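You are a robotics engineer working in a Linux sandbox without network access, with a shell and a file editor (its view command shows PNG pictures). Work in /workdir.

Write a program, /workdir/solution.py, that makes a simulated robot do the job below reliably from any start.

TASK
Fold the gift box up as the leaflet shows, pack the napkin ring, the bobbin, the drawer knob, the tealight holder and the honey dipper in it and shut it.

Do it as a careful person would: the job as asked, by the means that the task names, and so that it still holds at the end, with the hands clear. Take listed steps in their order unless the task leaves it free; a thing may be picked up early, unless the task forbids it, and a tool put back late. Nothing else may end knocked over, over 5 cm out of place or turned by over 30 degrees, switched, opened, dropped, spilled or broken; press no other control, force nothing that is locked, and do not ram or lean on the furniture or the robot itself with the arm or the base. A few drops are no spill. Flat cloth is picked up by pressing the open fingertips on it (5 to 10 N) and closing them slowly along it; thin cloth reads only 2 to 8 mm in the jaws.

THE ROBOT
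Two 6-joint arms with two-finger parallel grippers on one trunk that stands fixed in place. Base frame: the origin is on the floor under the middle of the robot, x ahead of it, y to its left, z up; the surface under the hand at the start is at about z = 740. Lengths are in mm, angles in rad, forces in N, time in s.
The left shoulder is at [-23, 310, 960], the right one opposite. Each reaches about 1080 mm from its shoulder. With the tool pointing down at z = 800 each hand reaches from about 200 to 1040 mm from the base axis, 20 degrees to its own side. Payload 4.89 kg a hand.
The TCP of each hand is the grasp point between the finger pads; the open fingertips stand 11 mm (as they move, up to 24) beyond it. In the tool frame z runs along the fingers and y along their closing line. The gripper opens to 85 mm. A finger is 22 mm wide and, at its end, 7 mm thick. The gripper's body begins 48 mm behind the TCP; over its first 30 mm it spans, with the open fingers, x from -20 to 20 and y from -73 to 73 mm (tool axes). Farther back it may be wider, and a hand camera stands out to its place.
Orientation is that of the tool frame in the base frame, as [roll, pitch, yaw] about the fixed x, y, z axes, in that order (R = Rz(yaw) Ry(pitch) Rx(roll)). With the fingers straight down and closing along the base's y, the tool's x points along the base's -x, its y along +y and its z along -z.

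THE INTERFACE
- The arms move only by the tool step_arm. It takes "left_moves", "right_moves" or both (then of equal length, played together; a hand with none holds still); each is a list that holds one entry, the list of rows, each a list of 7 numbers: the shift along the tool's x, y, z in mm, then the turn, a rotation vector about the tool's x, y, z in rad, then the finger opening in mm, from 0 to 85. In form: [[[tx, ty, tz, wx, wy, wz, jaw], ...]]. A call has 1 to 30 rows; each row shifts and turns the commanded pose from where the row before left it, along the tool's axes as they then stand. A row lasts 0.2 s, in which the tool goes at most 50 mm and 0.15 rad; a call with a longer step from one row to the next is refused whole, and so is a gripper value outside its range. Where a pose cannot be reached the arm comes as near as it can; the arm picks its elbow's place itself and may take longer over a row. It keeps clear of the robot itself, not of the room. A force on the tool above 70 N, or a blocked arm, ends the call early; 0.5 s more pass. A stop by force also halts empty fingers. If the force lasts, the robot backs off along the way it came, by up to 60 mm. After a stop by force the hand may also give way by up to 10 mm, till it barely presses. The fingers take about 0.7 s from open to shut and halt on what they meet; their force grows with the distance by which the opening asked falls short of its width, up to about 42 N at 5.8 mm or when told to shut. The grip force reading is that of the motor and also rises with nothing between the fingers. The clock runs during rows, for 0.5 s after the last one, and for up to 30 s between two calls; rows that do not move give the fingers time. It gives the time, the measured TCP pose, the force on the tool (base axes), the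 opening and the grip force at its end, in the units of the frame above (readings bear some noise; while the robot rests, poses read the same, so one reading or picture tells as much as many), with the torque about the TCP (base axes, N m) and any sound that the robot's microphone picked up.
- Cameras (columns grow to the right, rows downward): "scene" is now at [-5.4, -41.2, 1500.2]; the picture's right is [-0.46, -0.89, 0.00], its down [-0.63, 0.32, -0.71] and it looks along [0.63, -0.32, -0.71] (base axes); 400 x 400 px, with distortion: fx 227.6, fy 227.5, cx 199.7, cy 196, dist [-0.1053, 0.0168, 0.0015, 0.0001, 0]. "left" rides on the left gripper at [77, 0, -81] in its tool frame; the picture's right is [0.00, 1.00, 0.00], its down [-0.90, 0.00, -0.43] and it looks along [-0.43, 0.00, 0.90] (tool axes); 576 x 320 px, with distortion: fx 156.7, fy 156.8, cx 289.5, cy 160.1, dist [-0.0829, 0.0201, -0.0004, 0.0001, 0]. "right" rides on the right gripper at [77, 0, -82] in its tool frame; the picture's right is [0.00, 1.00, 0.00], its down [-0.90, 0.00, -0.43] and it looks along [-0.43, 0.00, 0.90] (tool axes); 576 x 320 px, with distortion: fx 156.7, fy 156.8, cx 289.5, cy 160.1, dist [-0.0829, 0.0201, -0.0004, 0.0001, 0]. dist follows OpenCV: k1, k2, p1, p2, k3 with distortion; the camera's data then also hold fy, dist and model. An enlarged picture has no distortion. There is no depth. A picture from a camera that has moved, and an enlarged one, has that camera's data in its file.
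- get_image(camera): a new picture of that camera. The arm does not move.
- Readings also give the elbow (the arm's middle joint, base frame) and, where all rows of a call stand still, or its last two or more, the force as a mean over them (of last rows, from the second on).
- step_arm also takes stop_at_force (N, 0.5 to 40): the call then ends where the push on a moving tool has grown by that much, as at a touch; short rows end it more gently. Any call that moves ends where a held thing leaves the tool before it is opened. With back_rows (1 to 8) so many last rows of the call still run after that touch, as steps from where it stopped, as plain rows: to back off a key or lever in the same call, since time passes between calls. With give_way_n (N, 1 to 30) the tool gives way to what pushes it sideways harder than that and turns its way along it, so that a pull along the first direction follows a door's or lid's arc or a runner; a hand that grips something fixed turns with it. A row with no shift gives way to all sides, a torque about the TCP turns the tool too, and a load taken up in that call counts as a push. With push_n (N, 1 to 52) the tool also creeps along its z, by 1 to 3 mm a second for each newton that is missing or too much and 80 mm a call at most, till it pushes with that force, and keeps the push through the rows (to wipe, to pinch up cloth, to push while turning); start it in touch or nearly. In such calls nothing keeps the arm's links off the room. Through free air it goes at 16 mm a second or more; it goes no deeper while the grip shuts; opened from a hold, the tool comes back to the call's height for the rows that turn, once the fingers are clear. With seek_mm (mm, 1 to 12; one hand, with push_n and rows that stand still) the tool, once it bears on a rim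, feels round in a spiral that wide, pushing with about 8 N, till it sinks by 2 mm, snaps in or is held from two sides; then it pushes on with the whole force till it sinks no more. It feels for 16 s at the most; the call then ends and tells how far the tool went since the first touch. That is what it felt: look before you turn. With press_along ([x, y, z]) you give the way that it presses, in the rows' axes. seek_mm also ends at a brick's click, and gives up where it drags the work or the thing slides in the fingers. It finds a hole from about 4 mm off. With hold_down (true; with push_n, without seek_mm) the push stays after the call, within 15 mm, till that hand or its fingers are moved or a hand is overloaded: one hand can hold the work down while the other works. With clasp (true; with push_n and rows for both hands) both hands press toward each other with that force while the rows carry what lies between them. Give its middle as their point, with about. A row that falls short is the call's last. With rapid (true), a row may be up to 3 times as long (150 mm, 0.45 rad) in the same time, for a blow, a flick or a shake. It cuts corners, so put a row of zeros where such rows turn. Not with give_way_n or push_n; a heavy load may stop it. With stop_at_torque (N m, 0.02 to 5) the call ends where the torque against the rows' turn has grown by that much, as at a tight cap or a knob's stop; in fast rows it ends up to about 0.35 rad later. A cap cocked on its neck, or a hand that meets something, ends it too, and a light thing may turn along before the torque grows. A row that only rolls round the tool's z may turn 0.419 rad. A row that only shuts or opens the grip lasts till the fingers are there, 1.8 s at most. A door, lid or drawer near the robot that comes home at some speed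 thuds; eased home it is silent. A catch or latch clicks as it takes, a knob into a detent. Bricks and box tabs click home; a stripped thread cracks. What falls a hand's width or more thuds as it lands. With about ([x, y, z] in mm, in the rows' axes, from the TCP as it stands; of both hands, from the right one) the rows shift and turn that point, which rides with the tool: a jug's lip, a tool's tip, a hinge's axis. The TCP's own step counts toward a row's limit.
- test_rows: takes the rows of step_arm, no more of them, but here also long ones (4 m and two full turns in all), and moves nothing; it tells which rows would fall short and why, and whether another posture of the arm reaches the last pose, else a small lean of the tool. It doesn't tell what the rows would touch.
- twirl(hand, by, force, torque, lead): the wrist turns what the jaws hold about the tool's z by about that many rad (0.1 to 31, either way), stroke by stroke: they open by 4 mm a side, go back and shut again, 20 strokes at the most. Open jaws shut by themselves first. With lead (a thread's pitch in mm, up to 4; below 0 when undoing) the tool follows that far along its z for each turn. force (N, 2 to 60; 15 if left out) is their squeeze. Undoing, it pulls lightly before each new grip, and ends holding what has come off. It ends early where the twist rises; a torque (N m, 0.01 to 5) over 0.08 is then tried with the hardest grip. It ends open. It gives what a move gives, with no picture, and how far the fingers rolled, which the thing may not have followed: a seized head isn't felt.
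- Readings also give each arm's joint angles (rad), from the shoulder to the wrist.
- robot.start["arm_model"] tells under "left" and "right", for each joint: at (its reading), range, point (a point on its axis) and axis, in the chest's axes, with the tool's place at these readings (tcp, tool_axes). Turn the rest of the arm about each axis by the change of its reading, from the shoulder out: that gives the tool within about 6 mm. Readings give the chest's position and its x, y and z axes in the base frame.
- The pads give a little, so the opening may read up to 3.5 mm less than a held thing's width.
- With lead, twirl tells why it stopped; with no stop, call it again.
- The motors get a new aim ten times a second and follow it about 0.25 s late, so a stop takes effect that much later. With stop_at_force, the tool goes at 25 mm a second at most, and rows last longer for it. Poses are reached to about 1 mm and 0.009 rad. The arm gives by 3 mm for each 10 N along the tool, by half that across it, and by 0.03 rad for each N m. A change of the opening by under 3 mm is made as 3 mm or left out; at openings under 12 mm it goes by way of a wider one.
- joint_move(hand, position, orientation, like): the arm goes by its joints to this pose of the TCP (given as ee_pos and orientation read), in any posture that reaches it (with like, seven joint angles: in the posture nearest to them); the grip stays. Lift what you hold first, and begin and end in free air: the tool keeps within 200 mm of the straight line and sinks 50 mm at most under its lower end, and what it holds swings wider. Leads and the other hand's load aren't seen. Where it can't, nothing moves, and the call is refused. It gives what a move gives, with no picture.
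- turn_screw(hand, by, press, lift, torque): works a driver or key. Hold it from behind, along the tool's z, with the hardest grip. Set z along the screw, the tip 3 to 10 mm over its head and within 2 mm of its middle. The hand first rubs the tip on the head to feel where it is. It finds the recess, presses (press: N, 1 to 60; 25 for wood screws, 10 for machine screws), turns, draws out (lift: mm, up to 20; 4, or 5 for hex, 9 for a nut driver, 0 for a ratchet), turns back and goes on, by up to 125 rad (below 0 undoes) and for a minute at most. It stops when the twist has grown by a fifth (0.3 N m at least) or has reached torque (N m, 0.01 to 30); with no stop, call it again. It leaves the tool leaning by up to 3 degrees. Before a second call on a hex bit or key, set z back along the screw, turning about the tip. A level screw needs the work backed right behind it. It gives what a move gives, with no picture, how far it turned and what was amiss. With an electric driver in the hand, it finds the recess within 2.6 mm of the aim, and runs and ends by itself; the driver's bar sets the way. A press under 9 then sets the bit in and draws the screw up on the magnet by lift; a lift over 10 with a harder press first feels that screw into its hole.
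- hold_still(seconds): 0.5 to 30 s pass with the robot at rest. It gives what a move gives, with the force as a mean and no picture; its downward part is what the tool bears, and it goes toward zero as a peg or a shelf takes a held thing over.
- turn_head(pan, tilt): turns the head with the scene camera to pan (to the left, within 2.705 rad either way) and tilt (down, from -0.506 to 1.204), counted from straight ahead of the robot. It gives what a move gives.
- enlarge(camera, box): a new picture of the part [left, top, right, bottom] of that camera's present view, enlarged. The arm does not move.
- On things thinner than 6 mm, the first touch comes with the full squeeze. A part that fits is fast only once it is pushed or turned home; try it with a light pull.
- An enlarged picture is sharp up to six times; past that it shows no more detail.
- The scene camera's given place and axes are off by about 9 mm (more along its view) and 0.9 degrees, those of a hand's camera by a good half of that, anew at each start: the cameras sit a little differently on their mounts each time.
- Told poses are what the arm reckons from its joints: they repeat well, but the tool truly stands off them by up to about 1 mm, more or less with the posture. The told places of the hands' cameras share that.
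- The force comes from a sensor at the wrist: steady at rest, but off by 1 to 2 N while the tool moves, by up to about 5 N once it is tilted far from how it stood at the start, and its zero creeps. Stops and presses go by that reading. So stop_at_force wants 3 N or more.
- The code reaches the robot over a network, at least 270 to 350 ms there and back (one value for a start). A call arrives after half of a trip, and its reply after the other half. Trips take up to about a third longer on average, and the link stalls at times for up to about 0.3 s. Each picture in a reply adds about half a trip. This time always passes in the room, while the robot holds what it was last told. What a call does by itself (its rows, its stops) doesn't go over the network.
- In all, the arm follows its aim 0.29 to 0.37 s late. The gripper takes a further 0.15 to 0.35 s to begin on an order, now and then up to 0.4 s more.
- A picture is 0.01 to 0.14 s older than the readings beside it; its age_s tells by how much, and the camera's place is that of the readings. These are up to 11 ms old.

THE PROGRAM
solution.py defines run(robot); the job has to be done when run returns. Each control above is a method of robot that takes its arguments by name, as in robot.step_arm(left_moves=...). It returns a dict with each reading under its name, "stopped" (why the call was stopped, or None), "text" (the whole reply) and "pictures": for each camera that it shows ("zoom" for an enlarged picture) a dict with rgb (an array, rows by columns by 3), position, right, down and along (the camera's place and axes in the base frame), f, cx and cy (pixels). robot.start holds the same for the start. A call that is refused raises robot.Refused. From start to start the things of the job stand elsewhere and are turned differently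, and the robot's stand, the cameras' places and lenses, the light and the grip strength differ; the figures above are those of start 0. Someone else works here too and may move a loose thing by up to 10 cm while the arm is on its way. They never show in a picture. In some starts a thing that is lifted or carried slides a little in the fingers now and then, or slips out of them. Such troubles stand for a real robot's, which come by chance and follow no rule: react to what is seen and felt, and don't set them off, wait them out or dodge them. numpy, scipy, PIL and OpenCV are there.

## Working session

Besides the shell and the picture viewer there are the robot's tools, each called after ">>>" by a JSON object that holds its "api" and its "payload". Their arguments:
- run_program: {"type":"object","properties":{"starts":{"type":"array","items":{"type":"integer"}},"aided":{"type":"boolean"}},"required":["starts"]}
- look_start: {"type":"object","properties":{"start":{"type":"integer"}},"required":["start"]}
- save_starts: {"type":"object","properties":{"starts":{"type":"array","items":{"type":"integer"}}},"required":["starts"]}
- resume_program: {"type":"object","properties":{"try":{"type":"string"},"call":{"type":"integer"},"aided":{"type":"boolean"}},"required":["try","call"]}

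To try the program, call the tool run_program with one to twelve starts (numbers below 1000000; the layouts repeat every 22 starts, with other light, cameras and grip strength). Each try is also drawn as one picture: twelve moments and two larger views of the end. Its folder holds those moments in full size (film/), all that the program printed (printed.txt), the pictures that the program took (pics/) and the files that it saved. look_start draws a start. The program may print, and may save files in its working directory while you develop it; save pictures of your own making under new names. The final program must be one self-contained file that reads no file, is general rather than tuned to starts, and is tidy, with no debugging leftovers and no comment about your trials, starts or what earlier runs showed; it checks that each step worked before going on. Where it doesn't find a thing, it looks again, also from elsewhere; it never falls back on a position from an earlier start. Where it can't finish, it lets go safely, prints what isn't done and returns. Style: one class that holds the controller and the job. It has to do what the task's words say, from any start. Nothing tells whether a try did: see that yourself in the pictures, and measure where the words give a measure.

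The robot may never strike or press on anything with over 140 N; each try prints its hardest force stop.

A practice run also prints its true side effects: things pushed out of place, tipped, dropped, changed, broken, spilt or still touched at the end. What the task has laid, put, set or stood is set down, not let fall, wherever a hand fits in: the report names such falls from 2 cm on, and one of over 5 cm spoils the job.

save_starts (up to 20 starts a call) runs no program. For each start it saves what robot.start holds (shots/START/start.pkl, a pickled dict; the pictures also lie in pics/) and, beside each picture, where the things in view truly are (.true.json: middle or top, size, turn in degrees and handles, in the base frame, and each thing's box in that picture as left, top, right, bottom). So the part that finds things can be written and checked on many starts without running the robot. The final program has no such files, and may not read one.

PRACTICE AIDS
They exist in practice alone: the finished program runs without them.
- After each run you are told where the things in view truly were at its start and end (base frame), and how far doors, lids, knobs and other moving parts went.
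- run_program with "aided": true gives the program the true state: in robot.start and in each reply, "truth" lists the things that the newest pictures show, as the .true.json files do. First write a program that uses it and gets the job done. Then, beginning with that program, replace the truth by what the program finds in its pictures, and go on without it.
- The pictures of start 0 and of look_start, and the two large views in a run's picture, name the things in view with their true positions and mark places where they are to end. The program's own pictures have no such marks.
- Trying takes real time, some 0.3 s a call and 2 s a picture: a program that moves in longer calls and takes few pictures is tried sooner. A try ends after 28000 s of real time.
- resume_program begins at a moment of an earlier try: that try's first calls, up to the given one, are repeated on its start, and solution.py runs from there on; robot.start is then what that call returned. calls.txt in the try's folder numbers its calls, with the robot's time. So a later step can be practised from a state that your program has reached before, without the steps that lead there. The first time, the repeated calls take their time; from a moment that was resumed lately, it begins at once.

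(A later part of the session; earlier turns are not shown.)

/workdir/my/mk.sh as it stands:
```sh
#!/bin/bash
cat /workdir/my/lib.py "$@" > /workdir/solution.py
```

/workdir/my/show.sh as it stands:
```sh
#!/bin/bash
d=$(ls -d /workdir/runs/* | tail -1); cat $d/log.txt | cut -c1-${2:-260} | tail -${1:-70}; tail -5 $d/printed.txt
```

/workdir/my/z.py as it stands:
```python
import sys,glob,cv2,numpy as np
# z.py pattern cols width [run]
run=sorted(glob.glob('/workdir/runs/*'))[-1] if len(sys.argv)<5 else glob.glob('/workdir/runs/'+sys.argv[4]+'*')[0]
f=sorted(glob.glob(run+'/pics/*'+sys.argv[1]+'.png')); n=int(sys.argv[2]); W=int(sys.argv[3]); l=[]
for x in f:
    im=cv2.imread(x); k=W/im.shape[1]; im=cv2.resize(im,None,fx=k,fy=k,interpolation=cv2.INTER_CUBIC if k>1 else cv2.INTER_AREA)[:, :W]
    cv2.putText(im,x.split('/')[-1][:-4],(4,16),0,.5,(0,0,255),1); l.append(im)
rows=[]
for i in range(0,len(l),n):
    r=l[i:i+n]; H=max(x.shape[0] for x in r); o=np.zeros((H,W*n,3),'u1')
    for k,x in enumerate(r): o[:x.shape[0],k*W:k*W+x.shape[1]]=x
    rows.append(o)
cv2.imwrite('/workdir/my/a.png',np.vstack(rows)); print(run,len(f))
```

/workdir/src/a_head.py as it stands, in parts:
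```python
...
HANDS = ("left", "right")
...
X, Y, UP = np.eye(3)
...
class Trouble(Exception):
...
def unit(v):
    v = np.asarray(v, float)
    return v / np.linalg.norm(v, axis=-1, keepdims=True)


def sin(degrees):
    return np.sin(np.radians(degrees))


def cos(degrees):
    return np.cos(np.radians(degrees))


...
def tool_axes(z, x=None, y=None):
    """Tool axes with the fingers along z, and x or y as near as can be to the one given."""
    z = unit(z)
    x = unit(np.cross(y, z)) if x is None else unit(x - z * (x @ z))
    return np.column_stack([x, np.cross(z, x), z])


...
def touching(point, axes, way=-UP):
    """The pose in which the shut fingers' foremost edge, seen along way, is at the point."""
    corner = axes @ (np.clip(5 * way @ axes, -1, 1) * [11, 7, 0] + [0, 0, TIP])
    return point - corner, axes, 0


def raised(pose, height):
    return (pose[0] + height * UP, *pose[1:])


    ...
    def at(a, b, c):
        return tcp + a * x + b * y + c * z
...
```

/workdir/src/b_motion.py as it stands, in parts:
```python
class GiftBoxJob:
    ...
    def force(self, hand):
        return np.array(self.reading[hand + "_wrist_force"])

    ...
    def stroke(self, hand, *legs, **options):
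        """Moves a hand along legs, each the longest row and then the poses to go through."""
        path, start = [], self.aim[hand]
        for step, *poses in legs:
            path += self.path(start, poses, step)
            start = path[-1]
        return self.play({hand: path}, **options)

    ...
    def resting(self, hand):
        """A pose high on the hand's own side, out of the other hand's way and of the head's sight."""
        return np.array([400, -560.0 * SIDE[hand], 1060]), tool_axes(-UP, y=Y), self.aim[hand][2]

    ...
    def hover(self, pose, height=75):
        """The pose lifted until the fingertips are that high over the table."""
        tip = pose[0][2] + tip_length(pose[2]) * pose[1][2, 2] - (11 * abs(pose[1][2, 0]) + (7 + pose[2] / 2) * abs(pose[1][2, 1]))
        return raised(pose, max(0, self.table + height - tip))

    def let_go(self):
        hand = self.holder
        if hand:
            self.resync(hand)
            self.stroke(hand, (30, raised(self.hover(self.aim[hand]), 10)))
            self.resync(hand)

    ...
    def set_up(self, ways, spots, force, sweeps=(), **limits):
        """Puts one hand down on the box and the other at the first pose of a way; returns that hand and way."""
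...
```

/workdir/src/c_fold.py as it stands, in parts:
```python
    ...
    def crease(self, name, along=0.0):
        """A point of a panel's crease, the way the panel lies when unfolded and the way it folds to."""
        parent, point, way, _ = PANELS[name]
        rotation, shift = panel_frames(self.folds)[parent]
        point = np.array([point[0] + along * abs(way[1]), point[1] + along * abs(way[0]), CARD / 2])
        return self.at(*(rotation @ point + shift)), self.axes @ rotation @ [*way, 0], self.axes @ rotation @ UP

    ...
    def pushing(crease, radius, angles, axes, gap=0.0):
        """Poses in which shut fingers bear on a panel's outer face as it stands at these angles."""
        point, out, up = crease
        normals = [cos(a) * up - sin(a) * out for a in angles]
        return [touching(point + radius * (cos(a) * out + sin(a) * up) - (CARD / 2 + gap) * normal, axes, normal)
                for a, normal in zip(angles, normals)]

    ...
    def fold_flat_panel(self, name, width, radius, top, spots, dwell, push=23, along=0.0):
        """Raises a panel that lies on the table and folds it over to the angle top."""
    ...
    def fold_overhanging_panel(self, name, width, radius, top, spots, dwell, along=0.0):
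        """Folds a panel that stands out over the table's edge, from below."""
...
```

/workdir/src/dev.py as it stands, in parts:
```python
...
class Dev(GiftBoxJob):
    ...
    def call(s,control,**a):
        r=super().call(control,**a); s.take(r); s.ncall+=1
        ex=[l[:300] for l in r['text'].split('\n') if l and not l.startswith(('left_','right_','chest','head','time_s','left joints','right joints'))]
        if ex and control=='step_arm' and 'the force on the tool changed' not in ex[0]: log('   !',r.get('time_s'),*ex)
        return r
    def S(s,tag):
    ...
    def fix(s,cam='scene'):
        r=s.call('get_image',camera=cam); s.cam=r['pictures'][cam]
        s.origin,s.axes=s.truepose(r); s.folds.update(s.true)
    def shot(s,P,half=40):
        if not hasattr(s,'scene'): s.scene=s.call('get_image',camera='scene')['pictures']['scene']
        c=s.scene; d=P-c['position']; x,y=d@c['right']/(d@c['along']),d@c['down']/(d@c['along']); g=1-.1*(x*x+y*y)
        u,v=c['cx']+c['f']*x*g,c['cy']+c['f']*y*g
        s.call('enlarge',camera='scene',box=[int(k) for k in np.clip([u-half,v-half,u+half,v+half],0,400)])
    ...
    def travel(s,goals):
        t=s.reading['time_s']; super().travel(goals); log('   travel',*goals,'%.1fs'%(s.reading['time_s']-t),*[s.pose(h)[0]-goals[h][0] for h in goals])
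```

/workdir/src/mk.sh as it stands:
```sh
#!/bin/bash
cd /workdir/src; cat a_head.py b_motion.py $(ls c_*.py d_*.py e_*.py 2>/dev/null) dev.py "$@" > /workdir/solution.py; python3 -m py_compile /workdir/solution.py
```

```bash
cd /workdir; my/show.sh
```

```text
plan right 0 spot [20. 60.  3.] az 140 tilt 35 room 24 cpu 1.95
   travel right left 6.5s [ 0.2  0.8 -0.3] [1.  0.2 0.4]
leant    #6 142.8 hold26 R [ 88.3 -27.5  53.6] F [-2.2 -0.6 -0.1] j0/16 box [ 0.4 -0.8] -3.0 0 LS=96 RFE=-45 LFE=-44 RS=83 LBE=-44 RBE=-45
down     #7 145.7 hold25 R [ 147.9 -102.6   28.8] F [-0.   0.3  0.4] j0/21 box [ 0.4 -0.8] -3.0 0 LS=96 RFE=-45 LFE=-44 RS=83 LBE=-44 RBE=-45
top      #8 150.5 hold26 R [ 77.7 -61.   41.8] F [-0.1  0.9  0. ] j0/21 box [ 0.4 -0.8] -3.0 0 LS=96 RFE=169 LFE=-44 RS=85 LBE=-44 RBE=-45
back     #10 157.3 hold26 R [  73.2 -128.7  100.6] F [-0.1  0.3  0.8] j0/21 box [ 1.4 -0.7] -3.0 0 LS=96 RFE=96 LFE=-44 RS=85 LBE=-44 RBE=-45
in       #11 159.9 hold26 R [108.7 -69.3  57.6] F [4.8 0.4 0.4] j0/16 box [ 1.4 -0.7] -3.0 0 LS=96 RFE=96 LFE=-44 RS=92 LBE=-44 RBE=-45
off      #12 161.4 hold25 R [128.3 -68.8  99.1] F [-0.   0.2 -0.4] j0/21 box [ 1.4 -0.7] -3.0 0 LS=96 RFE=96 LFE=-44 RS=92 LBE=-44 RBE=-45
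plan right 1 spot [-20.  60.   3.] az 80 tilt 45 room 30 cpu 2.33
   travel right left 7.4s [ 0.6 -0.4 -0.6] [ 0.5 -0.6  0.3]
leant    #18 174.3 hold26 R [-89.4 -29.   54.5] F [1.7 0.3 0.2] j0/17 box [ 0.4 -0.3] -3.0 0 LS=79 RFE=96 LFE=-44 RS=92 LBE=-44 RBE=-45
down     #19 177.1 hold26 R [-147.9 -105.8   29.5] F [ 0.7  0.4 -0.5] j0/21 box [ 0.4 -0.3] -3.0 0 LS=79 RFE=96 LFE=-44 RS=92 LBE=-44 RBE=-45
top      #20 181.8 hold25 R [-78.2 -62.1  41.7] F [ 1.3  0.6 -0.1] j0/21 box [ 0.4 -0.3] -3.0 0 LS=83 RFE=96 LFE=170 RS=92 LBE=-44 RBE=-45
back     #22 188.6 hold24 R [ -72.2 -130.   100.4] F [-0.2  1.2  0.1] j0/21 box [ 0.4 -0.3] -3.0 0 LS=83 RFE=96 LFE=97 RS=92 LBE=-44 RBE=-45
in       #23 191.1 hold25 R [-107.4  -70.4   57.3] F [-2.9  0.6  1. ] j0/16 box [ 0.4 -0.3] -3.0 0 LS=92 RFE=96 LFE=97 RS=92 LBE=-44 RBE=-45
off      #24 192.7 hold24 R [-127.   -70.3   98.3] F [ 0.3  0.8 -0.3] j0/21 box [ 0.4 -0.3] -3.0 0 LS=92 RFE=96 LFE=97 RS=92 LBE=-44 RBE=-45
plan right 1 keep room 33 cpu 1.61
   travel right 4.5s [ 1.  -0.4 -0.5]
floor -2.5 #29 202.4 hold40 R [   1.6 -220.9   24. ] F [0.4 0.8 2. ] j0/20 box [ 0.7 -0.2] -3.0 0 LS=92 RFE=96 LFE=97 RS=92 LBE=-44 RBE=-45
push0    #30 204.4 hold41 R [  -0.6 -212.7   24.3] F [  1.5 -19.7   6. ] j0/16 box [ 0.7 -0.2] -3.0 0 LS=92 RFE=96 LFE=97 RS=92 LBE=-44 RBE=-45
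push     #31 205.6 hold40 R [  -0.4 -212.    24.2] F [  1.4 -21.5   6.5] j0/16 box [0.7 0.8] -3.0 0 LS=92 RFE=96 LFE=97 RS=92 LBE=-44 RBE=-45
t45      #32 207.8 hold40 R [  -0.5 -197.7   57.2] F [  1.1 -12.2   6.2] j0/16 box [0.6 1.8] -3.0 0 WT=14 IW=32 LS=92 RFE=96 LFE=97 RS=92 LBE=-44 RBE=-45 tab [-87.6  38.9]
rest     #33 209.7 hold40 R [  -0.2 -217.8   26.4] F [0.7 0.7 0.1] j0/21 box [0.6 1.8] -3.0 0 WT=2 IW=14 LS=92 RFE=96 LFE=97 RS=92 LBE=-44 RBE=-45 tab [-101.5   15.1]
up       #34 215.9 hold40 R [  -0.2 -100.6  112.1] F [ 1.4 -1.3  0.7] j0/16 box [0.6 1.8] -3.0 0 FW=85 WT=8 IW=23 LS=92 RFE=96 LFE=97 RS=92 LBE=-44 RBE=-45 tab [17.6 99.5]
psi35    #35 217.5 hold40 R [ -0.4 -88.1 109.2] F [-0.5 -2.4  0.8] j0/16 box [0.6 1.8] -3.0 0 FW=91 WT=11 IW=26 LS=92 RFE=96 LFE=97 RS=92 LBE=-44 RBE=-45 tab [32.1 94.3]
psi50    #36 218.9 hold40 R [ -0.4 -79.6 101.7] F [ 0.2 -2.2  3.4] j0/16 box [0.6 1.8] -3.0 0 FW=91 WT=19 IW=34 LS=92 RFE=96 LFE=97 RS=92 LBE=-44 RBE=-45 tab [42.7 83.9]
psi65    #37 220.2 hold40 R [ -0.3 -74.1  93.1] F [0.4 0.7 5.5] j0/16 box [0.6 1.8] -3.0 0 FW=91 WT=30 IW=39 LS=92 RFE=96 LFE=97 RS=92 LBE=-44 RBE=-45 tab [49.8 72.1]
psi85    #38 221.8 hold39 R [ -0.  -71.3  79.2] F [-0.2  2.5  6.6] j0/15 box [0.6 1.8] -3.0 0 FW=91 WT=48 IW=42 LS=92 RFE=96 LFE=97 RS=92 LBE=-44 RBE=-45 tab [54.3 53.6]
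psi95    #39 222.9 hold40 R [ -0.2 -69.7  74.9] F [-1.   0.8  8.7] j0/17 box [0.6 1.8] -3.0 0 FW=91 WT=63 IW=39 LS=92 RFE=96 LFE=97 RS=92 LBE=-44 RBE=-45 tab [54.2 41.6]
psi110   #40 224.2 hold39 R [ -0.3 -70.1  72. ] F [-1.2 -0.7 14.7] j0/16 box [0.6 1.8] -3.0 0 FW=90 WT=68 IW=45 LS=92 RFE=96 LFE=97 RS=92 LBE=-44 RBE=-45 tab [51.4 32.4]
psi125   #41 225.3 hold40 R [  0.2 -71.3  63.3] F [0.3 2.8 7.2] j0/17 box [0.6 1.8] -3.0 0 FW=88 WT=93 IW=41 LS=92 RFE=96 LFE=91 RS=92 LBE=-44 RBE=-45 tab [41.1 16.4]
psi140   #42 226.5 hold39 R [  0.3 -73.3  59. ] F [0.1 6.4 8.9] j0/16 box [0.6 1.8] -3.0 0 FW=88 WT=98 IW=50 LS=92 RFE=96 LFE=90 RS=92 LBE=-44 RBE=-45 tab [32.1  7.6]
dwelt    #43 232.3 hold39 R [  0.4 -73.5  58.2] F [0.3 5.9 7.2] j0/16 box [1.7 0.8] -3.0 0 FW=88 WT=98 IW=52 LS=92 RFE=96 LFE=90 RS=92 LBE=-44 RBE=-45 tab [30.9  6.9]
off      #44 235.5 hold39 R [  -0.5 -142.7  139.8] F [-0.2  0.6 -0.6] j0/21 box [1.7 0.8] -3.0 0 FW=52 WT=57 IW=28 LS=92 RFE=96 LFE=90 RS=92 LBE=-44 RBE=-45 tab [ 7.7 78.9]
plan right 0 keep room 32 cpu 0.55
   travel right 3.0s [-0.2  0.2 -0.3]
wall     #46 241.7 hold39 R [ -0.5 -77.   74.5] F [ 0.1 -1.1 -1. ] j85/1 box [1.7 0.8] -3.0 0 FW=87 WT=57 IW=28 LS=92 RFE=96 LFE=90 RS=92 LBE=-44 RBE=-45 tab [51.2 60.1]
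on       #47 244.7 hold40 R [ -0.4 -95.3  62.6] F [ 0.7 -1.   1.7] j54/1 box [1.7 0.8] -3.0 0 FW=85 WT=57 IW=28 LS=91 RFE=96 LFE=96 RS=91 LBE=-44 RBE=-45 tab [49.4 61.6]
roll105  #48 247.0 hold39 R [ -0.2 -89.7  50.2] F [ 0.6 -0.3  1.7] j49/1 box [1.7 0.8] -3.0 0 FW=87 WT=75 IW=33 LS=91 RFE=96 LFE=96 RS=91 LBE=-44 RBE=-45 tab [51.1 38.6]
roll135  #49 248.6 hold39 R [ -0.5 -89.3  42.2] F [ 0.5 -0.1  2.9] j38/1 box [1.7 0.8] -3.0 0 FW=88 WT=92 IW=40 LS=91 RFE=96 LFE=92 RS=91 LBE=-44 RBE=-45 tab [42.1 17.7]
roll155  #50 250.6 hold39 R [ -0.4 -91.1  38.5] F [ 0.5 -0.3  5.1] j27/2 box [1.7 0.8] -3.0 0 FW=88 WT=92 IW=60 LS=91 RFE=96 LFE=90 RS=91 LBE=-44 RBE=-45 tab [29.6  6.9]
   ! 252.4 stopped in row 1 (right hand): the held thing left the tool; the commanded pose is now the measured one
roll162  #52 253.6 hold39 R [ -0.5 -92.2  36.2] F [ 1.2  4.2 -0.8] j23/5 box [1.7 0.8] -3.0 0 FW=89 WT=97 IW=62 LS=91 RFE=96 LFE=90 RS=91 LBE=-44 RBE=-45 tab [24.3  3.6]
roll170  #53 255.4 hold39 R [ -0.4 -91.6  36.7] F [-0.7  9.6  4.6] j23/19 box [1.7 0.8] -3.0 0 FW=89 WT=96 IW=63 LS=91 RFE=96 LFE=90 RS=91 LBE=-44 RBE=-45 tab [23.9  3.5]
squeeze  #54 257.9 hold38 R [ -0.2 -93.5  37.1] F [-1.9 13.6 11.5] j20/23 box [1.7 0.8] -3.0 0 FW=89 WT=85 IW=79 LS=91 RFE=96 LFE=90 RS=91 LBE=-44 RBE=-45 tab [19.8  3.3]
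out      #55 259.8 hold38 R [ -0.1 -95.5  37. ] F [-2.  23.  11.1] j18/18 box [ 1.7 -0.2] -3.0 0 FW=89 WT=80 IW=88 LS=91 RFE=96 LFE=90 RS=91 LBE=-44 RBE=-45 tab [17.2  3.3]
in       #56 261.5 hold38 R [  0.  -95.6  37.1] F [-2.1  9.8 11.8] j17/17 box [ 1.7 -0.2] -3.0 0 FW=89 WT=79 IW=90 LS=91 RFE=96 LFE=90 RS=91 LBE=-44 RBE=-45 tab [16.6  3.3]
down     #57 263.0 hold40 R [  0.1 -95.6  36.7] F [-4.4  8.2 23.9] j17/17 box [ 1.7 -0.2] -3.0 0 FW=89 WT=78 IW=90 LS=91 RFE=96 LFE=90 RS=91 LBE=-44 RBE=-45 tab [16.3  3.2]
open     #58 265.0 hold41 R [ -0.5 -98.   32.3] F [-0.6  2.6 -0.1] j31/1 box [ 1.7 -0.2] -3.0 0 FW=88 WT=78 IW=86 LS=91 RFE=96 LFE=90 RS=91 LBE=-44 RBE=-45 tab [19.8  4.3]
off      #59 266.6 hold41 R [  0.2 -98.7 112.1] F [ 0.9  0.7 -1.5] j30/0 box [ 1.7 -0.2] -3.0 0 FW=52 WT=57 IW=51 LS=91 RFE=96 LFE=89 RS=91 LBE=-44 RBE=-45 tab [18.4 62.5]
```

```bash
cd /workdir/src; sed -n 88,98p ../runs/044_start15/calls.txt; cat > x12.py <<'E'
def run(robot):
    s=Dev(robot); s.edge=(X,410.); s.fix(); s.holder='left'; h='right'
    for k in HANDS: s.aim[k]=(*s.aim[k][:2],0)
    s.S('start')
    def mv(dy,dz,tag,n=3):
        p,R,_=s.aim[h]; q=p+s.axes@[0,dy,dz]
        s.stroke(h,(2,(q,R,0),*[(q,R,0)]*n)); s.S(tag)
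    for k in range(12):
        F=s.force(h)@s.axes
        mv(np.clip((F[1]-25)/2.5,-3,3),np.clip((F[2]+6)/3,-3,3),'k%d'%k)
    s.shot(s.at(0,-100,20),20)
E
./mk.sh x12.py
```

```text
88 248.6 s step_arm
89 250.6 s step_arm
90 252.4 s step_arm
91 253.6 s step_arm
92 255.4 s step_arm
93 257.9 s step_arm
94 259.8 s step_arm
95 261.5 s step_arm
96 263.0 s step_arm
97 265.0 s step_arm
98 266.6 s step_arm
```

>>> {"api": "resume_program", "payload": {"try": "044_start15", "call": 93, "aided": true}}

```text
start 15: the program ran to its end; ended at 283 s after 15 calls; force stops 0; side effects: gift box is still touched; gift box front is still touched; gift box inner is still touched; picture: runs/045_start15/film.png
truly, at the start (base frame, mm): gift box middle [572.0, -210.0, 741.0], turned 2.0 degrees; napkin ring middle [588.0, -507.0, 751.0], turned -19.0 degrees; gift box inside top [572.0, -208.0, 743.0], turned 2.0 degrees; bobbin middle [582.0, -606.0, 752.0], turned -6.0 degrees; drawer knob middle [480.0, -468.0, 752.0], turned -158.0 degrees; tealight holder middle [787.0, -406.0, 751.0], turned -83.0 degrees; honey dipper middle [879.0, -550.0, 751.0], turned -16.0 degrees; gift box left front ear middle [457.0, -342.0, 741.0], turned to -0.0 degrees (shut 90.0, open 0.0); gift box back wall middle [567.0, -84.0, 741.0], turned to -0.0 degrees (shut 90.0, open 0.0); gift box lid middle [563.0, 36.0, 741.0], turned to 0.0 degrees (shut 90.0, open 0.0); gift box inner wall middle [579.0, -390.0, 741.0], turned to 0.0 degrees (shut 90.0, open 0.0); gift box left lid wing middle [452.0, 35.0, 741.0], turned to 0.0 degrees (shut 90.0, open 0.0); gift box left back ear middle [447.0, -90.0, 741.0], turned to 0.0 degrees (shut 90.0, open 0.0); gift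 box right lid wing middle [673.0, 44.0, 741.0], turned to 0.0 degrees (shut 90.0, open 0.0); gift box right back ear middle [688.0, -80.0, 741.0], turned to 0.0 degrees (shut 90.0, open 0.0); gift box wall top middle [578.0, -363.0, 741.0], turned to 0.0 degrees (shut 90.0, open 0.0)
truly, at the end (base frame, mm): gift box middle [519.0, -85.0, 741.0], turned -4.0 degrees; napkin ring middle [588.0, -507.0, 751.0], turned -19.0 degrees; gift box inside top [519.0, -84.0, 743.0], turned -4.0 degrees; bobbin middle [582.0, -606.0, 752.0], turned -6.0 degrees; drawer knob middle [480.0, -468.0, 752.0], turned -158.0 degrees; tealight holder middle [787.0, -406.0, 751.0], turned -83.0 degrees; honey dipper middle [879.0, -550.0, 751.0], turned -16.0 degrees; gift box inner wall middle [513.0, -180.0, 768.0], turned to 106.6 degrees (shut 90.0, open 0.0); gift box front wall middle [513.0, -187.0, 766.0], turned to 89.8 degrees (shut 90.0, open 0.0); gift box wall top middle [513.0, -184.0, 791.0], turned to 73.6 degrees (shut 90.0, open 0.0); gift box back wall middle [527.0, 40.0, 741.0], turned to 0.0 degrees (shut 90.0, open 0.0); gift box left front ear middle [447.0, -179.0, 765.0], turned to 89.6 degrees (shut 90.0, open 0.0); gift box left side middle [424.0, -79.0, 766.0], turned to 91.4 degrees (shut 90.0, open 0.0); gift box left back ear middle [412.0, 39.0, 766.0], turned to -43.8 degrees (shut 90.0, open 0.0); gift box right side middle [615.0, -91.0, 766.0], turned to 91.4 degrees (shut 90.0, open 0.0); gift box right back ear middle [642.0, 24.0, 766.0], turned to -45.2 degrees (shut 90.0, open 0.0)
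truly, parts that move: gift box left front ear turns from 90 (shut) to 0 (open) degrees: -0 at the start, -43.8 to 169.8 on the way, 89.6 at the end; gift box back wall turns from 90 (shut) to 0 (open) degrees: -0 at the start, -0 to -0 on the way, 0 at the end; gift box lid turns from 90 (shut) to 0 (open) degrees: 0 at the start, 0 to 0 on the way, -0 at the end; gift box inner wall turns from 90 (shut) to 0 (open) degrees: 0 at the start, 0 to 109.3 on the way, 106.6 at the end; gift box left lid wing turns from 90 (shut) to 0 (open) degrees: 0 at the start, 0 to 0 on the way, 0 at the end; gift box left back ear turns from 90 (shut) to 0 (open) degrees: 0 at the start, -43.8 to 0 on the way, -43.8 at the end; gift box right lid wing turns from 90 (shut) to 0 (open) degrees: 0 at the start, 0 to 0 on the way, 0 at the end; gift box right back ear turns from 90 (shut) to 0 (open) degrees: 0 at the start, -45.3 to 0 on the way, -45.2 at the end
```

```bash
cd /workdir; my/show.sh
```

```text
start    #1 257.9 hold38 R [ -1.1 -94.2  36.9] F [-2.  13.6 11.5] j20/23 box [0.  0.3] -3.0 0 IW=79 FW=89 WT=85 LFE=90 RFE=90 LS=91 LBE=-44 RS=91 RBE=-45 tab [19.7  3.3]
k0       #2 261.3 hold39 R [ -0.9 -98.9  37.4] F [0.4 9.2 3.2] j10/14 box [ 0.1 -0.7] -3.0 0 IW=109 FW=90 WT=71 LFE=90 RFE=90 LS=91 LBE=-44 RS=91 RBE=-45 tab [6.2 2.7]
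k1       #3 263.5 hold39 R [ -1.1 -99.7  37.4] F [ 1.8 16.4 -5.6] j10/24 box [ 0.1 -0.7] -3.0 0 IW=109 FW=90 WT=71 LFE=90 RFE=90 LS=91 LBE=-44 RS=91 RBE=-45 tab [6.2 2.6]
k2       #4 265.6 hold38 R [  -1.3 -101.7   37.5] F [ 0.2 21.7 -4.9] j10/25 box [ 0.2 -2.7] -3.0 0 IW=109 FW=90 WT=71 LFE=90 RFE=90 LS=91 LBE=-44 RS=91 RBE=-45 tab [6.3 2.6]
k3       #5 267.3 hold37 R [  -1.3 -102.2   37.5] F [-0.1 22.4 -4.2] j10/25 box [ 0.3 -3.7] -3.0 0 IW=109 FW=90 WT=72 LFE=90 RFE=90 LS=91 LBE=-44 RS=91 RBE=-45 tab [6.2 2.6]
k4       #6 269.1 hold40 R [  -1.7 -103.4   37.5] F [-0.2 23.5 -5.7] j10/25 box [-0.7 -4.7] -4.0 0 IW=109 FW=90 WT=72 LFE=90 RFE=90 LS=91 LBE=-44 RS=91 RBE=-45 tab [6.2 2.6]
k5       #7 270.8 hold40 R [  -1.8 -103.8   37.6] F [ 0.4 24.5 -9.4] j10/25 box [-0.7 -4.7] -4.0 0 IW=109 FW=90 WT=72 LFE=90 RFE=90 LS=91 LBE=-44 RS=91 RBE=-45 tab [6.2 2.6]
k6       #8 272.6 hold40 R [  -1.6 -103.9   37.7] F [-0.1 23.9 -7.5] j10/25 box [-0.7 -4.7] -4.0 0 IW=108 FW=90 WT=72 LFE=90 RFE=90 LS=91 LBE=-44 RS=91 RBE=-45 tab [6.2 2.6]
k7       #9 274.4 hold40 R [  -1.5 -104.1   37.7] F [-1.2 24.3 -5.1] j10/25 box [-0.6 -5.7] -4.0 0 IW=108 FW=90 WT=72 LFE=90 RFE=90 LS=91 LBE=-44 RS=91 RBE=-45 tab [6.2 2.6]
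k8       #10 276.2 hold39 R [  -1.5 -104.4   37.7] F [-0.3 26.8 -5.7] j10/25 box [-0.6 -5.7] -4.0 0 IW=108 FW=90 WT=73 LFE=90 RFE=90 LS=91 LBE=-44 RS=91 RBE=-45 tab [6.2 2.5]
k9       #11 278.0 hold39 R [  -1.7 -104.5   37.6] F [-0.6 24.2 -3.5] j10/25 box [-0.6 -5.7] -4.0 0 IW=107 FW=90 WT=73 LFE=90 RFE=90 LS=91 LBE=-44 RS=91 RBE=-45 tab [6.2 2.5]
k10      #12 279.7 hold40 R [  -1.7 -104.6   37.7] F [-0.1 24.2 -5.8] j10/26 box [-0.6 -5.7] -4.0 0 IW=107 FW=90 WT=73 LFE=90 RFE=90 LS=91 LBE=-44 RS=91 RBE=-45 tab [6.2 2.4]
k11      #13 281.6 hold40 R [  -1.7 -104.8   37.7] F [-0.2 23.9 -5.4] j10/25 box [-0.6 -5.7] -4.0 0 IW=107 FW=90 WT=74 LFE=90 RFE=90 LS=91 LBE=-44 RS=91 RBE=-45 tab [6.3 2.4]
```

```bash
cd /workdir/src; cat > x12.py <<'E'
def run(robot):
    s=Dev(robot); s.edge=(X,410.); s.fix(); s.holder='left'; h='right'
    for k in HANDS: s.aim[k]=(*s.aim[k][:2],0)
    s.S('start')
    def mv(dy,dz,tag,n=3,jaw=0,step=2):
        p,R,_=s.aim[h]; q=p+s.axes@[0,dy,dz]
        s.stroke(h,(step,(q,R,jaw),*[(q,R,jaw)]*n)); s.S(tag)
    mv(0,-3,'down'); mv(0,-3,'down')
    mv(0,0,'open',4,30); mv(0,60,'up',3,30,20); mv(0,0,'shut',4,0)
    R=s.aim[h][1]
    s.stroke(h,(8,touching(s.at(0,-97,56),R))); s.S('over')
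    for k in range(10):
        mv(0,-2,'press')
        if s.force(h)[2]>45: break
    mv(0,30,'off',3,0,10)
    s.shot(s.at(0,-100,20),20)
E
./mk.sh x12.py
```

```text
(no output)
```

>>> {"api": "resume_program", "payload": {"try": "045_start15", "call": 95, "aided": true}}

```text
start 15: the program ran to its end; ended at 296 s after 20 calls; force stops 0; side effects: gift box is still touched; picture: runs/046_start15/film.png
truly, at the start (base frame, mm): gift box middle [572.0, -210.0, 741.0], turned 2.0 degrees; napkin ring middle [588.0, -507.0, 751.0], turned -19.0 degrees; gift box inside top [572.0, -208.0, 743.0], turned 2.0 degrees; bobbin middle [582.0, -606.0, 752.0], turned -6.0 degrees; drawer knob middle [480.0, -468.0, 752.0], turned -158.0 degrees; tealight holder middle [787.0, -406.0, 751.0], turned -83.0 degrees; honey dipper middle [879.0, -550.0, 751.0], turned -16.0 degrees; gift box left front ear middle [457.0, -342.0, 741.0], turned to -0.0 degrees (shut 90.0, open 0.0); gift box back wall middle [567.0, -84.0, 741.0], turned to -0.0 degrees (shut 90.0, open 0.0); gift box lid middle [563.0, 36.0, 741.0], turned to 0.0 degrees (shut 90.0, open 0.0); gift box inner wall middle [579.0, -390.0, 741.0], turned to 0.0 degrees (shut 90.0, open 0.0); gift box left lid wing middle [452.0, 35.0, 741.0], turned to 0.0 degrees (shut 90.0, open 0.0); gift box left back ear middle [447.0, -90.0, 741.0], turned to 0.0 degrees (shut 90.0, open 0.0); gift box right lid wing middle [673.0, 44.0, 741.0], turned to 0.0 degrees (shut 90.0, open 0.0); gift box right back ear middle [688.0, -80.0, 741.0], turned to 0.0 degrees (shut 90.0, open 0.0); gift box wall top middle [578.0, -363.0, 741.0], turned to 0.0 degrees (shut 90.0, open 0.0)
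truly, at the end (base frame, mm): gift box middle [520.0, -80.0, 741.0], turned -3.0 degrees; napkin ring middle [588.0, -507.0, 751.0], turned -19.0 degrees; gift box inside top [520.0, -78.0, 743.0], turned -3.0 degrees; bobbin middle [582.0, -606.0, 752.0], turned -6.0 degrees; drawer knob middle [480.0, -468.0, 752.0], turned -158.0 degrees; tealight holder middle [787.0, -406.0, 751.0], turned -83.0 degrees; honey dipper middle [879.0, -550.0, 751.0], turned -16.0 degrees; gift box wall top middle [515.0, -178.0, 789.0], turned to 93.6 degrees (shut 90.0, open 0.0); gift box front wall middle [514.0, -181.0, 766.0], turned to 89.4 degrees (shut 90.0, open 0.0); gift box inner wall middle [515.0, -174.0, 765.0], turned to 85.6 degrees (shut 90.0, open 0.0); gift box back wall middle [527.0, 46.0, 741.0], turned to 0.0 degrees (shut 90.0, open 0.0); gift box left side middle [424.0, -74.0, 766.0], turned to 91.4 degrees (shut 90.0, open 0.0); gift box left back ear middle [412.0, 44.0, 766.0], turned to -43.8 degrees (shut 90.0, open 0.0); gift box right side middle [616.0, -85.0, 766.0], turned to 91.4 degrees (shut 90.0, open 0.0); gift box right back ear middle [642.0, 31.0, 766.0], turned to -45.2 degrees (shut 90.0, open 0.0); gift box lid middle [534.0, 166.0, 741.0], turned to -0.0 degrees (shut 90.0, open 0.0)
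truly, parts that move: gift box left front ear turns from 90 (shut) to 0 (open) degrees: -0 at the start, -0 to -0 on the way, -0 at the end; gift box back wall turns from 90 (shut) to 0 (open) degrees: -0 at the start, -0 to -0 on the way, 0 at the end; gift box lid turns from 90 (shut) to 0 (open) degrees: 0 at the start, 0 to 0 on the way, -0 at the end; gift box inner wall turns from 90 (shut) to 0 (open) degrees: 0 at the start, 0 to 109.3 on the way, 85.6 at the end; gift box left lid wing turns from 90 (shut) to 0 (open) degrees: 0 at the start, 0 to 0 on the way, 0 at the end; gift box left back ear turns from 90 (shut) to 0 (open) degrees: 0 at the start, -43.8 to 0 on the way, -43.8 at the end; gift box right lid wing turns from 90 (shut) to 0 (open) degrees: 0 at the start, 0 to 0 on the way, 0 at the end; gift box right back ear turns from 90 (shut) to 0 (open) degrees: 0 at the start, -45.2 to 0 on the way, -45.2 at the end
```

```bash
cd /workdir; my/show.sh
```

```text
start    #1 261.3 hold39 R [ -1.3 -98.9  37.5] F [0.4 9.2 3.2] j10/14 box [-0.  -0.5] -3.0 0 IW=109 FW=90 WT=71 LS=91 LBE=-44 RS=91 RBE=-45 tab [6.2 2.7]
down     #2 263.9 hold38 R [ -1.2 -99.   37.3] F [-0.9  9.7 12. ] j9/25 box [-0.  -0.5] -3.0 0 IW=108 FW=90 WT=72 LS=91 LBE=-44 RS=91 RBE=-45 tab [6.2 2.6]
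down     #3 265.8 hold38 R [ -1.2 -99.   37. ] F [-4.   5.6 19.3] j10/24 box [-0.  -0.5] -3.0 0 IW=106 FW=90 WT=75 LS=91 LBE=-44 RS=91 RBE=-45 tab [6.2 2.3]
open     #4 269.0 hold38 R [ -1.1 -99.4  36.5] F [1.6 0.1 0.8] j30/0 box [-0.  -0.5] -3.0 0 IW=102 FW=90 WT=77 LS=91 LBE=-44 RS=91 RBE=-45 tab [7.5 2. ]
up       #5 271.2 hold39 R [  -1.2 -102.    89.3] F [-0.1  0.4  0.5] j30/0 box [-0.  -0.5] -3.0 0 IW=101 FW=90 WT=78 LS=91 LBE=-44 RS=91 RBE=-45 tab [7.4 2. ]
shut     #6 273.8 hold39 R [  -1.6 -100.9   89.6] F [-0.3 -0.2  0.4] j0/19 box [-0.  -0.5] -3.0 0 IW=101 FW=90 WT=78 LS=91 LBE=-44 RS=91 RBE=-45 tab [7.4 1.9]
over     #7 275.2 hold39 R [   0.1 -100.    77.5] F [0.4 0.2 0.5] j0/19 box [-0.  -0.5] -3.0 0 IW=101 FW=90 WT=78 LS=91 LBE=-44 RS=91 RBE=-45 tab [7.4 1.9]
press    #8 277.0 hold39 R [  0.4 -99.6  76.1] F [ 0.7 -0.7  1.3] j0/19 box [-0.  -0.5] -3.0 0 IW=99 FW=90 WT=80 LS=91 LBE=-44 RS=91 RBE=-45 tab [7.5 1.7]
   ! 278.7 heard: click, click
press    #9 278.7 hold39 R [  0.3 -99.5  75.8] F [ 2.  -0.3  3.6] j0/19 box [-0.  -0.5] -3.0 0 IW=98 FW=90 WT=81 LS=91 LBE=-44 RS=91 RBE=-45 tab [7.5 1.7]
press    #10 280.5 hold38 R [  0.3 -99.5  75.6] F [ 0.6 -1.2  8.8] j0/18 box [-0.  -0.5] -3.0 0 IW=98 FW=90 WT=81 LS=91 LBE=-44 RS=91 RBE=-45 tab [7.5 1.7]
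press    #11 282.3 hold38 R [  0.1 -99.2  75.2] F [-0.4 -1.1 13.6] j0/16 box [-0.  -0.5] -3.0 0 IW=98 FW=90 WT=81 LS=91 LBE=-44 RS=91 RBE=-45 tab [7.5 1.6]
press    #12 284.1 hold38 R [  0.2 -98.7  74.8] F [-1.8 -0.9 18.4] j0/17 box [-0.  -0.5] -3.0 0 IW=95 FW=90 WT=84 LS=91 LBE=-44 RS=91 RBE=-45 tab [7.4 1.2]
press    #13 285.9 hold38 R [  0.2 -99.2  74.7] F [-4.1  0.2 21.7] j0/16 box [-0.  -0.5] -3.0 0 IW=93 FW=90 WT=86 LS=91 LBE=-44 RS=91 RBE=-45 tab [7.4 1. ]
press    #14 287.7 hold38 R [  0.3 -98.3  74.4] F [-5.   0.9 27.6] j0/16 box [-0.  -0.5] -3.0 0 IW=90 FW=90 WT=89 LS=91 LBE=-44 RS=91 RBE=-45 tab [7.4 0.6]
press    #15 289.4 hold37 R [  0.4 -98.3  74.3] F [-6.6  0.9 32.1] j0/16 box [-0.  -0.5] -3.0 0 IW=89 FW=90 WT=90 LS=91 LBE=-44 RS=91 RBE=-45 tab [7.5 0.4]
press    #16 291.2 hold40 R [  0.4 -98.2  74.2] F [-7.8  0.8 37.4] j0/16 box [-0.  -0.5] -3.0 0 IW=87 FW=90 WT=92 LS=91 LBE=-44 RS=91 RBE=-45 tab [7.5 0.3]
press    #17 293.0 hold40 R [  0.5 -98.1  74. ] F [-8.5  0.  42.2] j0/16 box [-0.  -0.5] -3.0 0 IW=86 FW=90 WT=94 LS=91 LBE=-44 RS=91 RBE=-45 tab [7.4 0. ]
off      #18 295.2 hold41 R [ -0.1 -99.7  87.7] F [1.2 0.9 0.5] j0/19 box [-0.  -0.5] -3.0 0 IW=86 FW=89 WT=94 LS=91 LBE=-44 RS=91 RBE=-45 tab [7.4 0.2]
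```

```bash
cd /workdir/src; tail -4 ../runs/046_start15/calls.txt; cat > x13.py <<'E'
def ear(self,name,top,spots,dwell):
        point, out, inward = self.crease(name)
        inward = unit(inward * [1, 1, 0])
        corner = self.at(*np.sign((point - self.origin) @ self.axes) * [96.5, 98, 0])
        first = int(min(self.folds[name], 0)) - 20
        def swung(way, angle):
            normal = cos(angle) * inward - sin(angle) * out
            lean, high = np.interp(angle, [0, 100, 150], [12, 20, 0]), np.interp(angle, [0, 120], [8, 18])
            axes = tool_axes(sin(lean) * normal - cos(lean) * UP, x=way * inward)
            return self.pushing((corner + high * UP, out, inward), 42, [angle], axes)[0]
        ways = [[self.hover(swung(way,first)), *[swung(way, a) for a in (first, 45, 90, 130, top)]] for way in (1,-1)]
        hand, index = self.set_up(ways, spots, 25, [{name: 90}, {name: 140}])
        way = (1, -1)[index]
        self.stroke(hand, (35, ways[index][1]),(14, *[swung(way, a) for a in (*range(first + 15, top, 18), top)])); self.S('top')
        if dwell: self.call("hold_still", seconds=dwell)
        back = [swung(way, a) for a in (140, 115, 90, 65)]
        self.stroke(hand, (20, *back), (40, self.hover(back[-1]))); self.S('back')
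        self.folds.update(self.true)
def run(robot):
    s=Dev(robot); s.edge=(X,410.); s.fix(); s.holder='left'; h='right'; s.spot=s.at(-20,60,3)
    for k in HANDS: s.aim[k]=(*s.aim[k][:2],0)
    s.stroke(h,(30,raised(s.aim[h],30)))
    base=[(x,y,3) for x in (-20,0,20) for y in (0,-30)]
    ear(s,'right back ear',172,base,0); ear(s,'left back ear',172,base,0)
    s.fix('left')
    s.fold_flat_panel('right lid wing',38,29,180,[(-30,250,3),(-50,250,3),(-10,250,3)],0,push=28)
    s.fix('left')
    s.fold_flat_panel('lid flap',39.4,29,180,[(0,240,3),(0,210,3),(-20,220,3)],2,push=28)
    s.fix('left')
    s.fold_overhanging_panel('left lid wing',38,29,180,[(20,250,3),(0,230,3),(20,280,3)],0)
    s.let_go(); s.travel({h:s.resting(h) for h in HANDS}); s.fix(); s.shot(s.at(0,120,20),70); s.S('end')
E
./mk.sh x13.py
```

```text
112 293.0 s step_arm
113 295.2 s step_arm
114 295.6 s get_image
115 296.1 s enlarge
```

>>> {"api": "resume_program", "payload": {"try": "046_start15", "call": 113, "aided": true}}

```text
start 15: the program ran to its end; ended at 426 s after 56 calls; force stops 0; side effects: none; picture: runs/047_start15/film.png
truly, at the start (base frame, mm): gift box middle [572.0, -210.0, 741.0], turned 2.0 degrees; napkin ring middle [588.0, -507.0, 751.0], turned -19.0 degrees; gift box inside top [572.0, -208.0, 743.0], turned 2.0 degrees; bobbin middle [582.0, -606.0, 752.0], turned -6.0 degrees; drawer knob middle [480.0, -468.0, 752.0], turned -158.0 degrees; tealight holder middle [787.0, -406.0, 751.0], turned -83.0 degrees; honey dipper middle [879.0, -550.0, 751.0], turned -16.0 degrees; gift box left front ear middle [457.0, -342.0, 741.0], turned to -0.0 degrees (shut 90.0, open 0.0); gift box back wall middle [567.0, -84.0, 741.0],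 turned to -0.0 degrees (shut 90.0, open 0.0); gift box lid middle [563.0, 36.0, 741.0], turned to 0.0 degrees (shut 90.0, open 0.0); gift box inner wall middle [579.0, -390.0, 741.0], turned to 0.0 degrees (shut 90.0, open 0.0); gift box left lid wing middle [452.0, 35.0, 741.0], turned to 0.0 degrees (shut 90.0, open 0.0); gift box left back ear middle [447.0, -90.0, 741.0], turned to 0.0 degrees (shut 90.0, open 0.0); gift box right lid wing middle [673.0, 44.0, 741.0], turned to 0.0 degrees (shut 90.0, open 0.0); gift box right back ear middle [688.0, -80.0, 741.0], turned to 0.0 degrees (shut 90.0, open 0.0); gift box wall top middle [578.0, -363.0, 741.0], turned to 0.0 degrees (shut 90.0, open 0.0)
truly, at the end (base frame, mm): gift box middle [522.0, -79.0, 742.0], turned -3.0 degrees; napkin ring middle [588.0, -507.0, 751.0], turned -19.0 degrees; gift box inside top [522.0, -78.0, 743.0], turned -3.0 degrees; bobbin middle [582.0, -606.0, 752.0], turned -6.0 degrees; drawer knob middle [480.0, -468.0, 752.0], turned -158.0 degrees; tealight holder middle [787.0, -406.0, 751.0], turned -83.0 degrees; honey dipper middle [879.0, -550.0, 751.0], turned -16.0 degrees; vane middle [495.0, 483.0, 768.0], turned -90.0 degrees; vane middle [551.0, 483.0, 768.0], turned -90.0 degrees; vane middle [607.0, 483.0, 768.0], turned -90.0 degrees; vane middle [663.0, 483.0, 768.0], turned -90.0 degrees; vane middle [719.0, 483.0, 768.0], turned -90.0 degrees; gift box lid flap middle [541.0, 260.0, 761.0], turned to 99.1 degrees (shut 90.0, open 0.0)
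truly, parts that move: gift box left front ear turns from 90 (shut) to 0 (open) degrees: -0 at the start, -0 to -0 on the way, -0 at the end; gift box back wall turns from 90 (shut) to 0 (open) degrees: -0 at the start, -0.1 to -0 on the way, -0 at the end; gift box lid turns from 90 (shut) to 0 (open) degrees: 0 at the start, 0 to 0.1 on the way, 0 at the end; gift box inner wall turns from 90 (shut) to 0 (open) degrees: 0 at the start, 0 to 109.3 on the way, 85.6 at the end; gift box left lid wing turns from 90 (shut) to 0 (open) degrees: 0 at the start, 0 to 172 on the way, 90 at the end; gift box left back ear turns from 90 (shut) to 0 (open) degrees: 0 at the start, -43.8 to 170.2 on the way, 88.8 at the end; gift box right lid wing turns from 90 (shut) to 0 (open) degrees: 0 at the start, 0 to 172 on the way, 91.2 at the end; gift box right back ear turns from 90 (shut) to 0 (open) degrees: 0 at the start, -45.2 to 172 on the way, 90.3 at the end
```

```bash
cd /workdir; my/show.sh; python3 my/z.py zoom 1 800
```

```text
plan left 0 spot [-20. -30.   3.] az 180 tilt 25 room 27 cpu 1.39
   travel left right 8.1s [-0.1  0.8 -1.5] [ 0.6  0.  -0.1]
top      #8 313.8 L [76.7 62.3 41.2] F [-4.9  1.5  0.9] j0/19 hold25 box [-1.3  0.5] -3.0 0 WT=94 FW=89 IW=86 LS=91 LBE=-44 RS=90 RBE=172 tab [7.5 0.2]
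back     #9 316.7 L [ 73.2 130.3 100.4] F [ 0.5  0.7 -0.7] j0/18 hold24 box [-1.3  0.5] -3.0 0 WT=94 FW=89 IW=86 LS=91 LBE=-44 RS=90 RBE=90 tab [7.5 0.2]
plan left 1 spot [ 20. -30.   3.] az 360 tilt 25 room 26 cpu 1.43
   travel left right 7.7s [0.7 0.5 0.3] [ 0.3  0.8 -0.1]
top      #15 333.2 L [-78.   61.9  42.1] F [1.1 0.2 0.1] j0/19 hold24 box [-1.3  0.5] -3.0 0 WT=94 FW=89 IW=86 LS=91 LBE=170 RS=90 RBE=90 tab [7.5 0.2]
back     #16 337.0 L [-72.3 130.2  99.7] F [ 0.5  1.  -0.9] j0/19 hold24 box [-1.3  0.5] -3.0 0 WT=94 FW=89 IW=86 LS=91 LBE=89 RS=90 RBE=90 tab [7.5 0.2]
plan left 1 spot [-50. 250.   3.] az 160 tilt 45 room 24 cpu 0.53
   travel left right 8.0s [ 0.1  1.1 -1.7] [ 0.2  0.6 -0.9]
floor -2.7 #24 352.8 L [148.2 250.5  23.8] F [ 0.6 -0.3  1.1] j0/19 hold49 box [ 0.  -0.2] -3.0 0 WT=94 FW=89 IW=86 LS=91 LBE=89 RS=90 RBE=90 tab [7.5 0.2]
push0    #25 354.8 L [140.4 250.3  25.3] F [24.8 -2.   0.6] j0/16 hold50 box [-1.   0.7] -3.0 0 WT=94 FW=89 IW=86 LS=91 LBE=89 RS=90 RBE=90 RW=2 tab [7.5 0.2]
push     #26 356.0 L [140.2 250.3  25.3] F [29.   1.   0.3] j0/16 hold50 box [-1.   0.7] -3.0 0 WT=94 FW=89 IW=86 LS=91 LBE=89 RS=90 RBE=90 RW=2 tab [7.5 0.2]
t45      #27 358.2 L [130.5 250.3  50.5] F [23.   1.1  9.5] j0/17 hold49 box [-1.   0.7] -3.0 0 WT=94 FW=89 IW=86 LS=91 LBE=89 RS=90 RBE=90 RW=41 tab [7.5 0.2]
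rest     #28 360.0 L [146.3 249.3  26.2] F [ 0.5 -0.2  0.8] j0/19 hold50 box [-1.   0.7] -3.0 0 WT=94 FW=89 IW=86 LS=91 LBE=89 RS=90 RBE=90 RW=17 tab [7.5 0.2]
top      #29 364.8 L [ 67.  250.3  31.4] F [ 6.8 -0.5  7.1] j0/16 hold49 box [-1.   0.7] -3.0 0 WT=94 FW=89 IW=86 LS=91 LBE=89 RS=90 RBE=90 RW=172 tab [7.5 0.2]
back     #30 367.5 L [110.5 249.4 114.3] F [ 1.3  1.4 -0.5] j0/19 hold49 box [-1.   0.7] -3.0 0 WT=94 FW=89 IW=86 LS=91 LBE=89 RS=90 RBE=90 RW=91 tab [7.5 0.2]
plan left 0 spot [  0. 210.   3.] az 220 tilt 35 room 26 cpu 0.51
   travel left right 5.7s [ 0.9 -0.1  1.4] [-0.9 -0.4  0.1]
floor -2.7 #37 381.3 L [  0.4 400.2  23.8] F [1.1 0.9 1.8] j0/19 hold49 box [-0.  -0.4] -3.0 0 WT=94 FW=89 IW=86 LS=91 LBE=89 RS=90 RBE=90 RW=91 tab [7.5 0.2]
push0    #38 383.3 L [  0.2 392.   23.9] F [-0.6 26.9  3.7] j0/16 hold49 box [-0.  -0.4] -3.0 0 WT=94 FW=89 IW=86 LS=91 LBE=89 RS=90 RBE=90 RW=91 tab [7.5 0.2]
push     #39 384.4 L [  0.2 392.   23.9] F [-0.7 26.7  3.7] j0/16 hold49 box [-0.  -0.4] -3.0 0 WT=94 FW=89 IW=86 LS=91 LBE=89 RS=90 RBE=90 RW=91 tab [7.5 0.2]
t45      #40 386.6 L [  0.4 382.7  49.7] F [-3.3 26.  14.1] j0/16 hold49 box [-0.  -0.4] -3.0 0 WT=94 FW=89 IW=86 LS=91 LBE=89 RS=90 RBE=90 RW=91 flap=40 tab [7.5 0.2]
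rest     #41 388.5 L [ -0.5 398.   26.2] F [0.3 0.3 0.2] j0/18 hold49 box [-0.  -0.4] -3.0 0 WT=94 FW=89 IW=86 LS=91 LBE=89 RS=90 RBE=90 RW=91 flap=17 tab [7.5 0.2]
top      #42 394.0 L [  1.1 317.3  31.3] F [-0.5  8.2 11.9] j0/16 hold48 box [-0.  -0.4] -3.0 0 WT=94 FW=89 IW=86 LS=91 LBE=89 RS=90 RBE=90 RW=91 flap=172 tab [7.5 0.2]
dwelt    #43 396.9 L [  1.1 317.2  31.2] F [-0.1  7.9 12. ] j0/16 hold49 box [-0.  -0.4] -3.0 0 WT=94 FW=89 IW=86 LS=91 LBE=89 RS=90 RBE=90 RW=91 flap=172 tab [7.5 0.2]
back     #44 399.7 L [  0.3 362.  114.5] F [ 0.  -0.1 -0.1] j0/18 hold48 box [-0.  -0.4] -3.0 0 WT=94 FW=89 IW=86 LS=91 LBE=89 RS=90 RBE=90 RW=91 flap=99 tab [7.5 0.2]
plan right 1 spot [ 20. 280.   3.] az 300 tilt 25 room 26 cpu 0.74
   travel right left 4.8s [ 0.1 -0.   0.5] [ 0.6  0.4 -0.2]
top      #50 415.1 hold24 R [-69.1 250.6  32.3] F [-2.5  1.6  5.7] j0/16 box [ 3.8 -0.5] -3.0 0 WT=94 FW=89 IW=86 LS=91 LBE=89 RS=90 RBE=90 LW=172 RW=91 flap=99 tab [7.5 0.2]
back     #51 417.8 hold24 R [-120.8  249.9  116.3] F [ 0.1  1.4 -1.5] j0/19 box [ 3.8 -0.5] -3.0 0 WT=94 FW=89 IW=86 LS=91 LBE=89 RS=90 RBE=90 LW=90 RW=91 flap=99 tab [7.5 0.2]
   travel left right 4.3s [0.9 0.2 0.4] [-0.9 -0.5 -2. ]
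end      #56 423.7 box [-0.5  0. ] -3.0 0 WT=94 FW=89 IW=86 LS=91 LBE=89 RS=90 RBE=90 LW=90 RW=91 flap=99 tab [7.5 0.2]
/workdir/runs/047_start15 1
```

View /workdir/my/a.png

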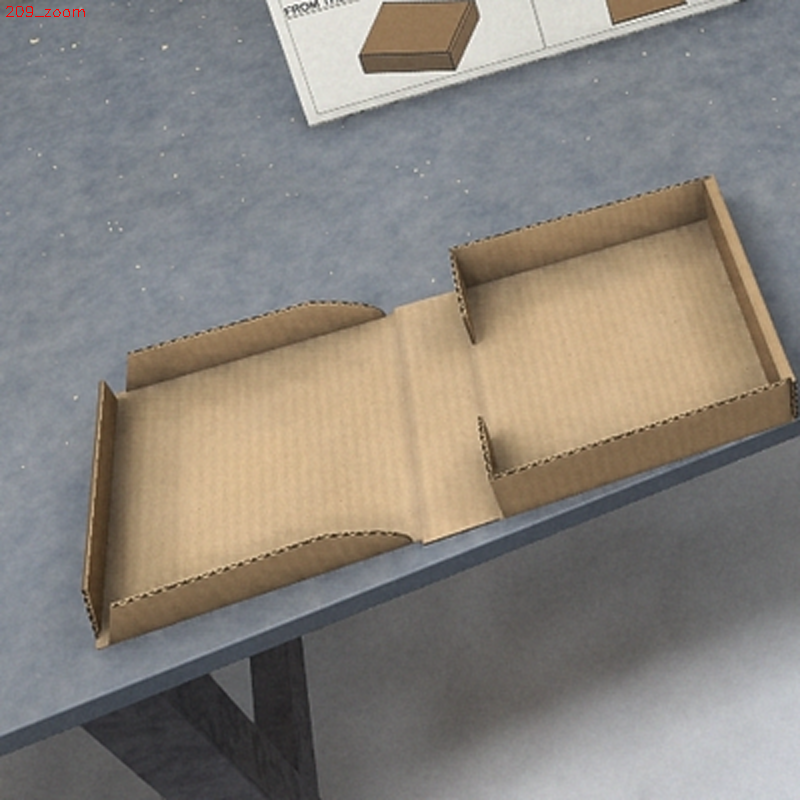

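```bash
cd /workdir; tail -4 runs/047_start15/calls.txt
```

```text
166 423.7 s step_arm
167 424.1 s get_image
168 424.7 s get_image
169 425.2 s enlarge
```

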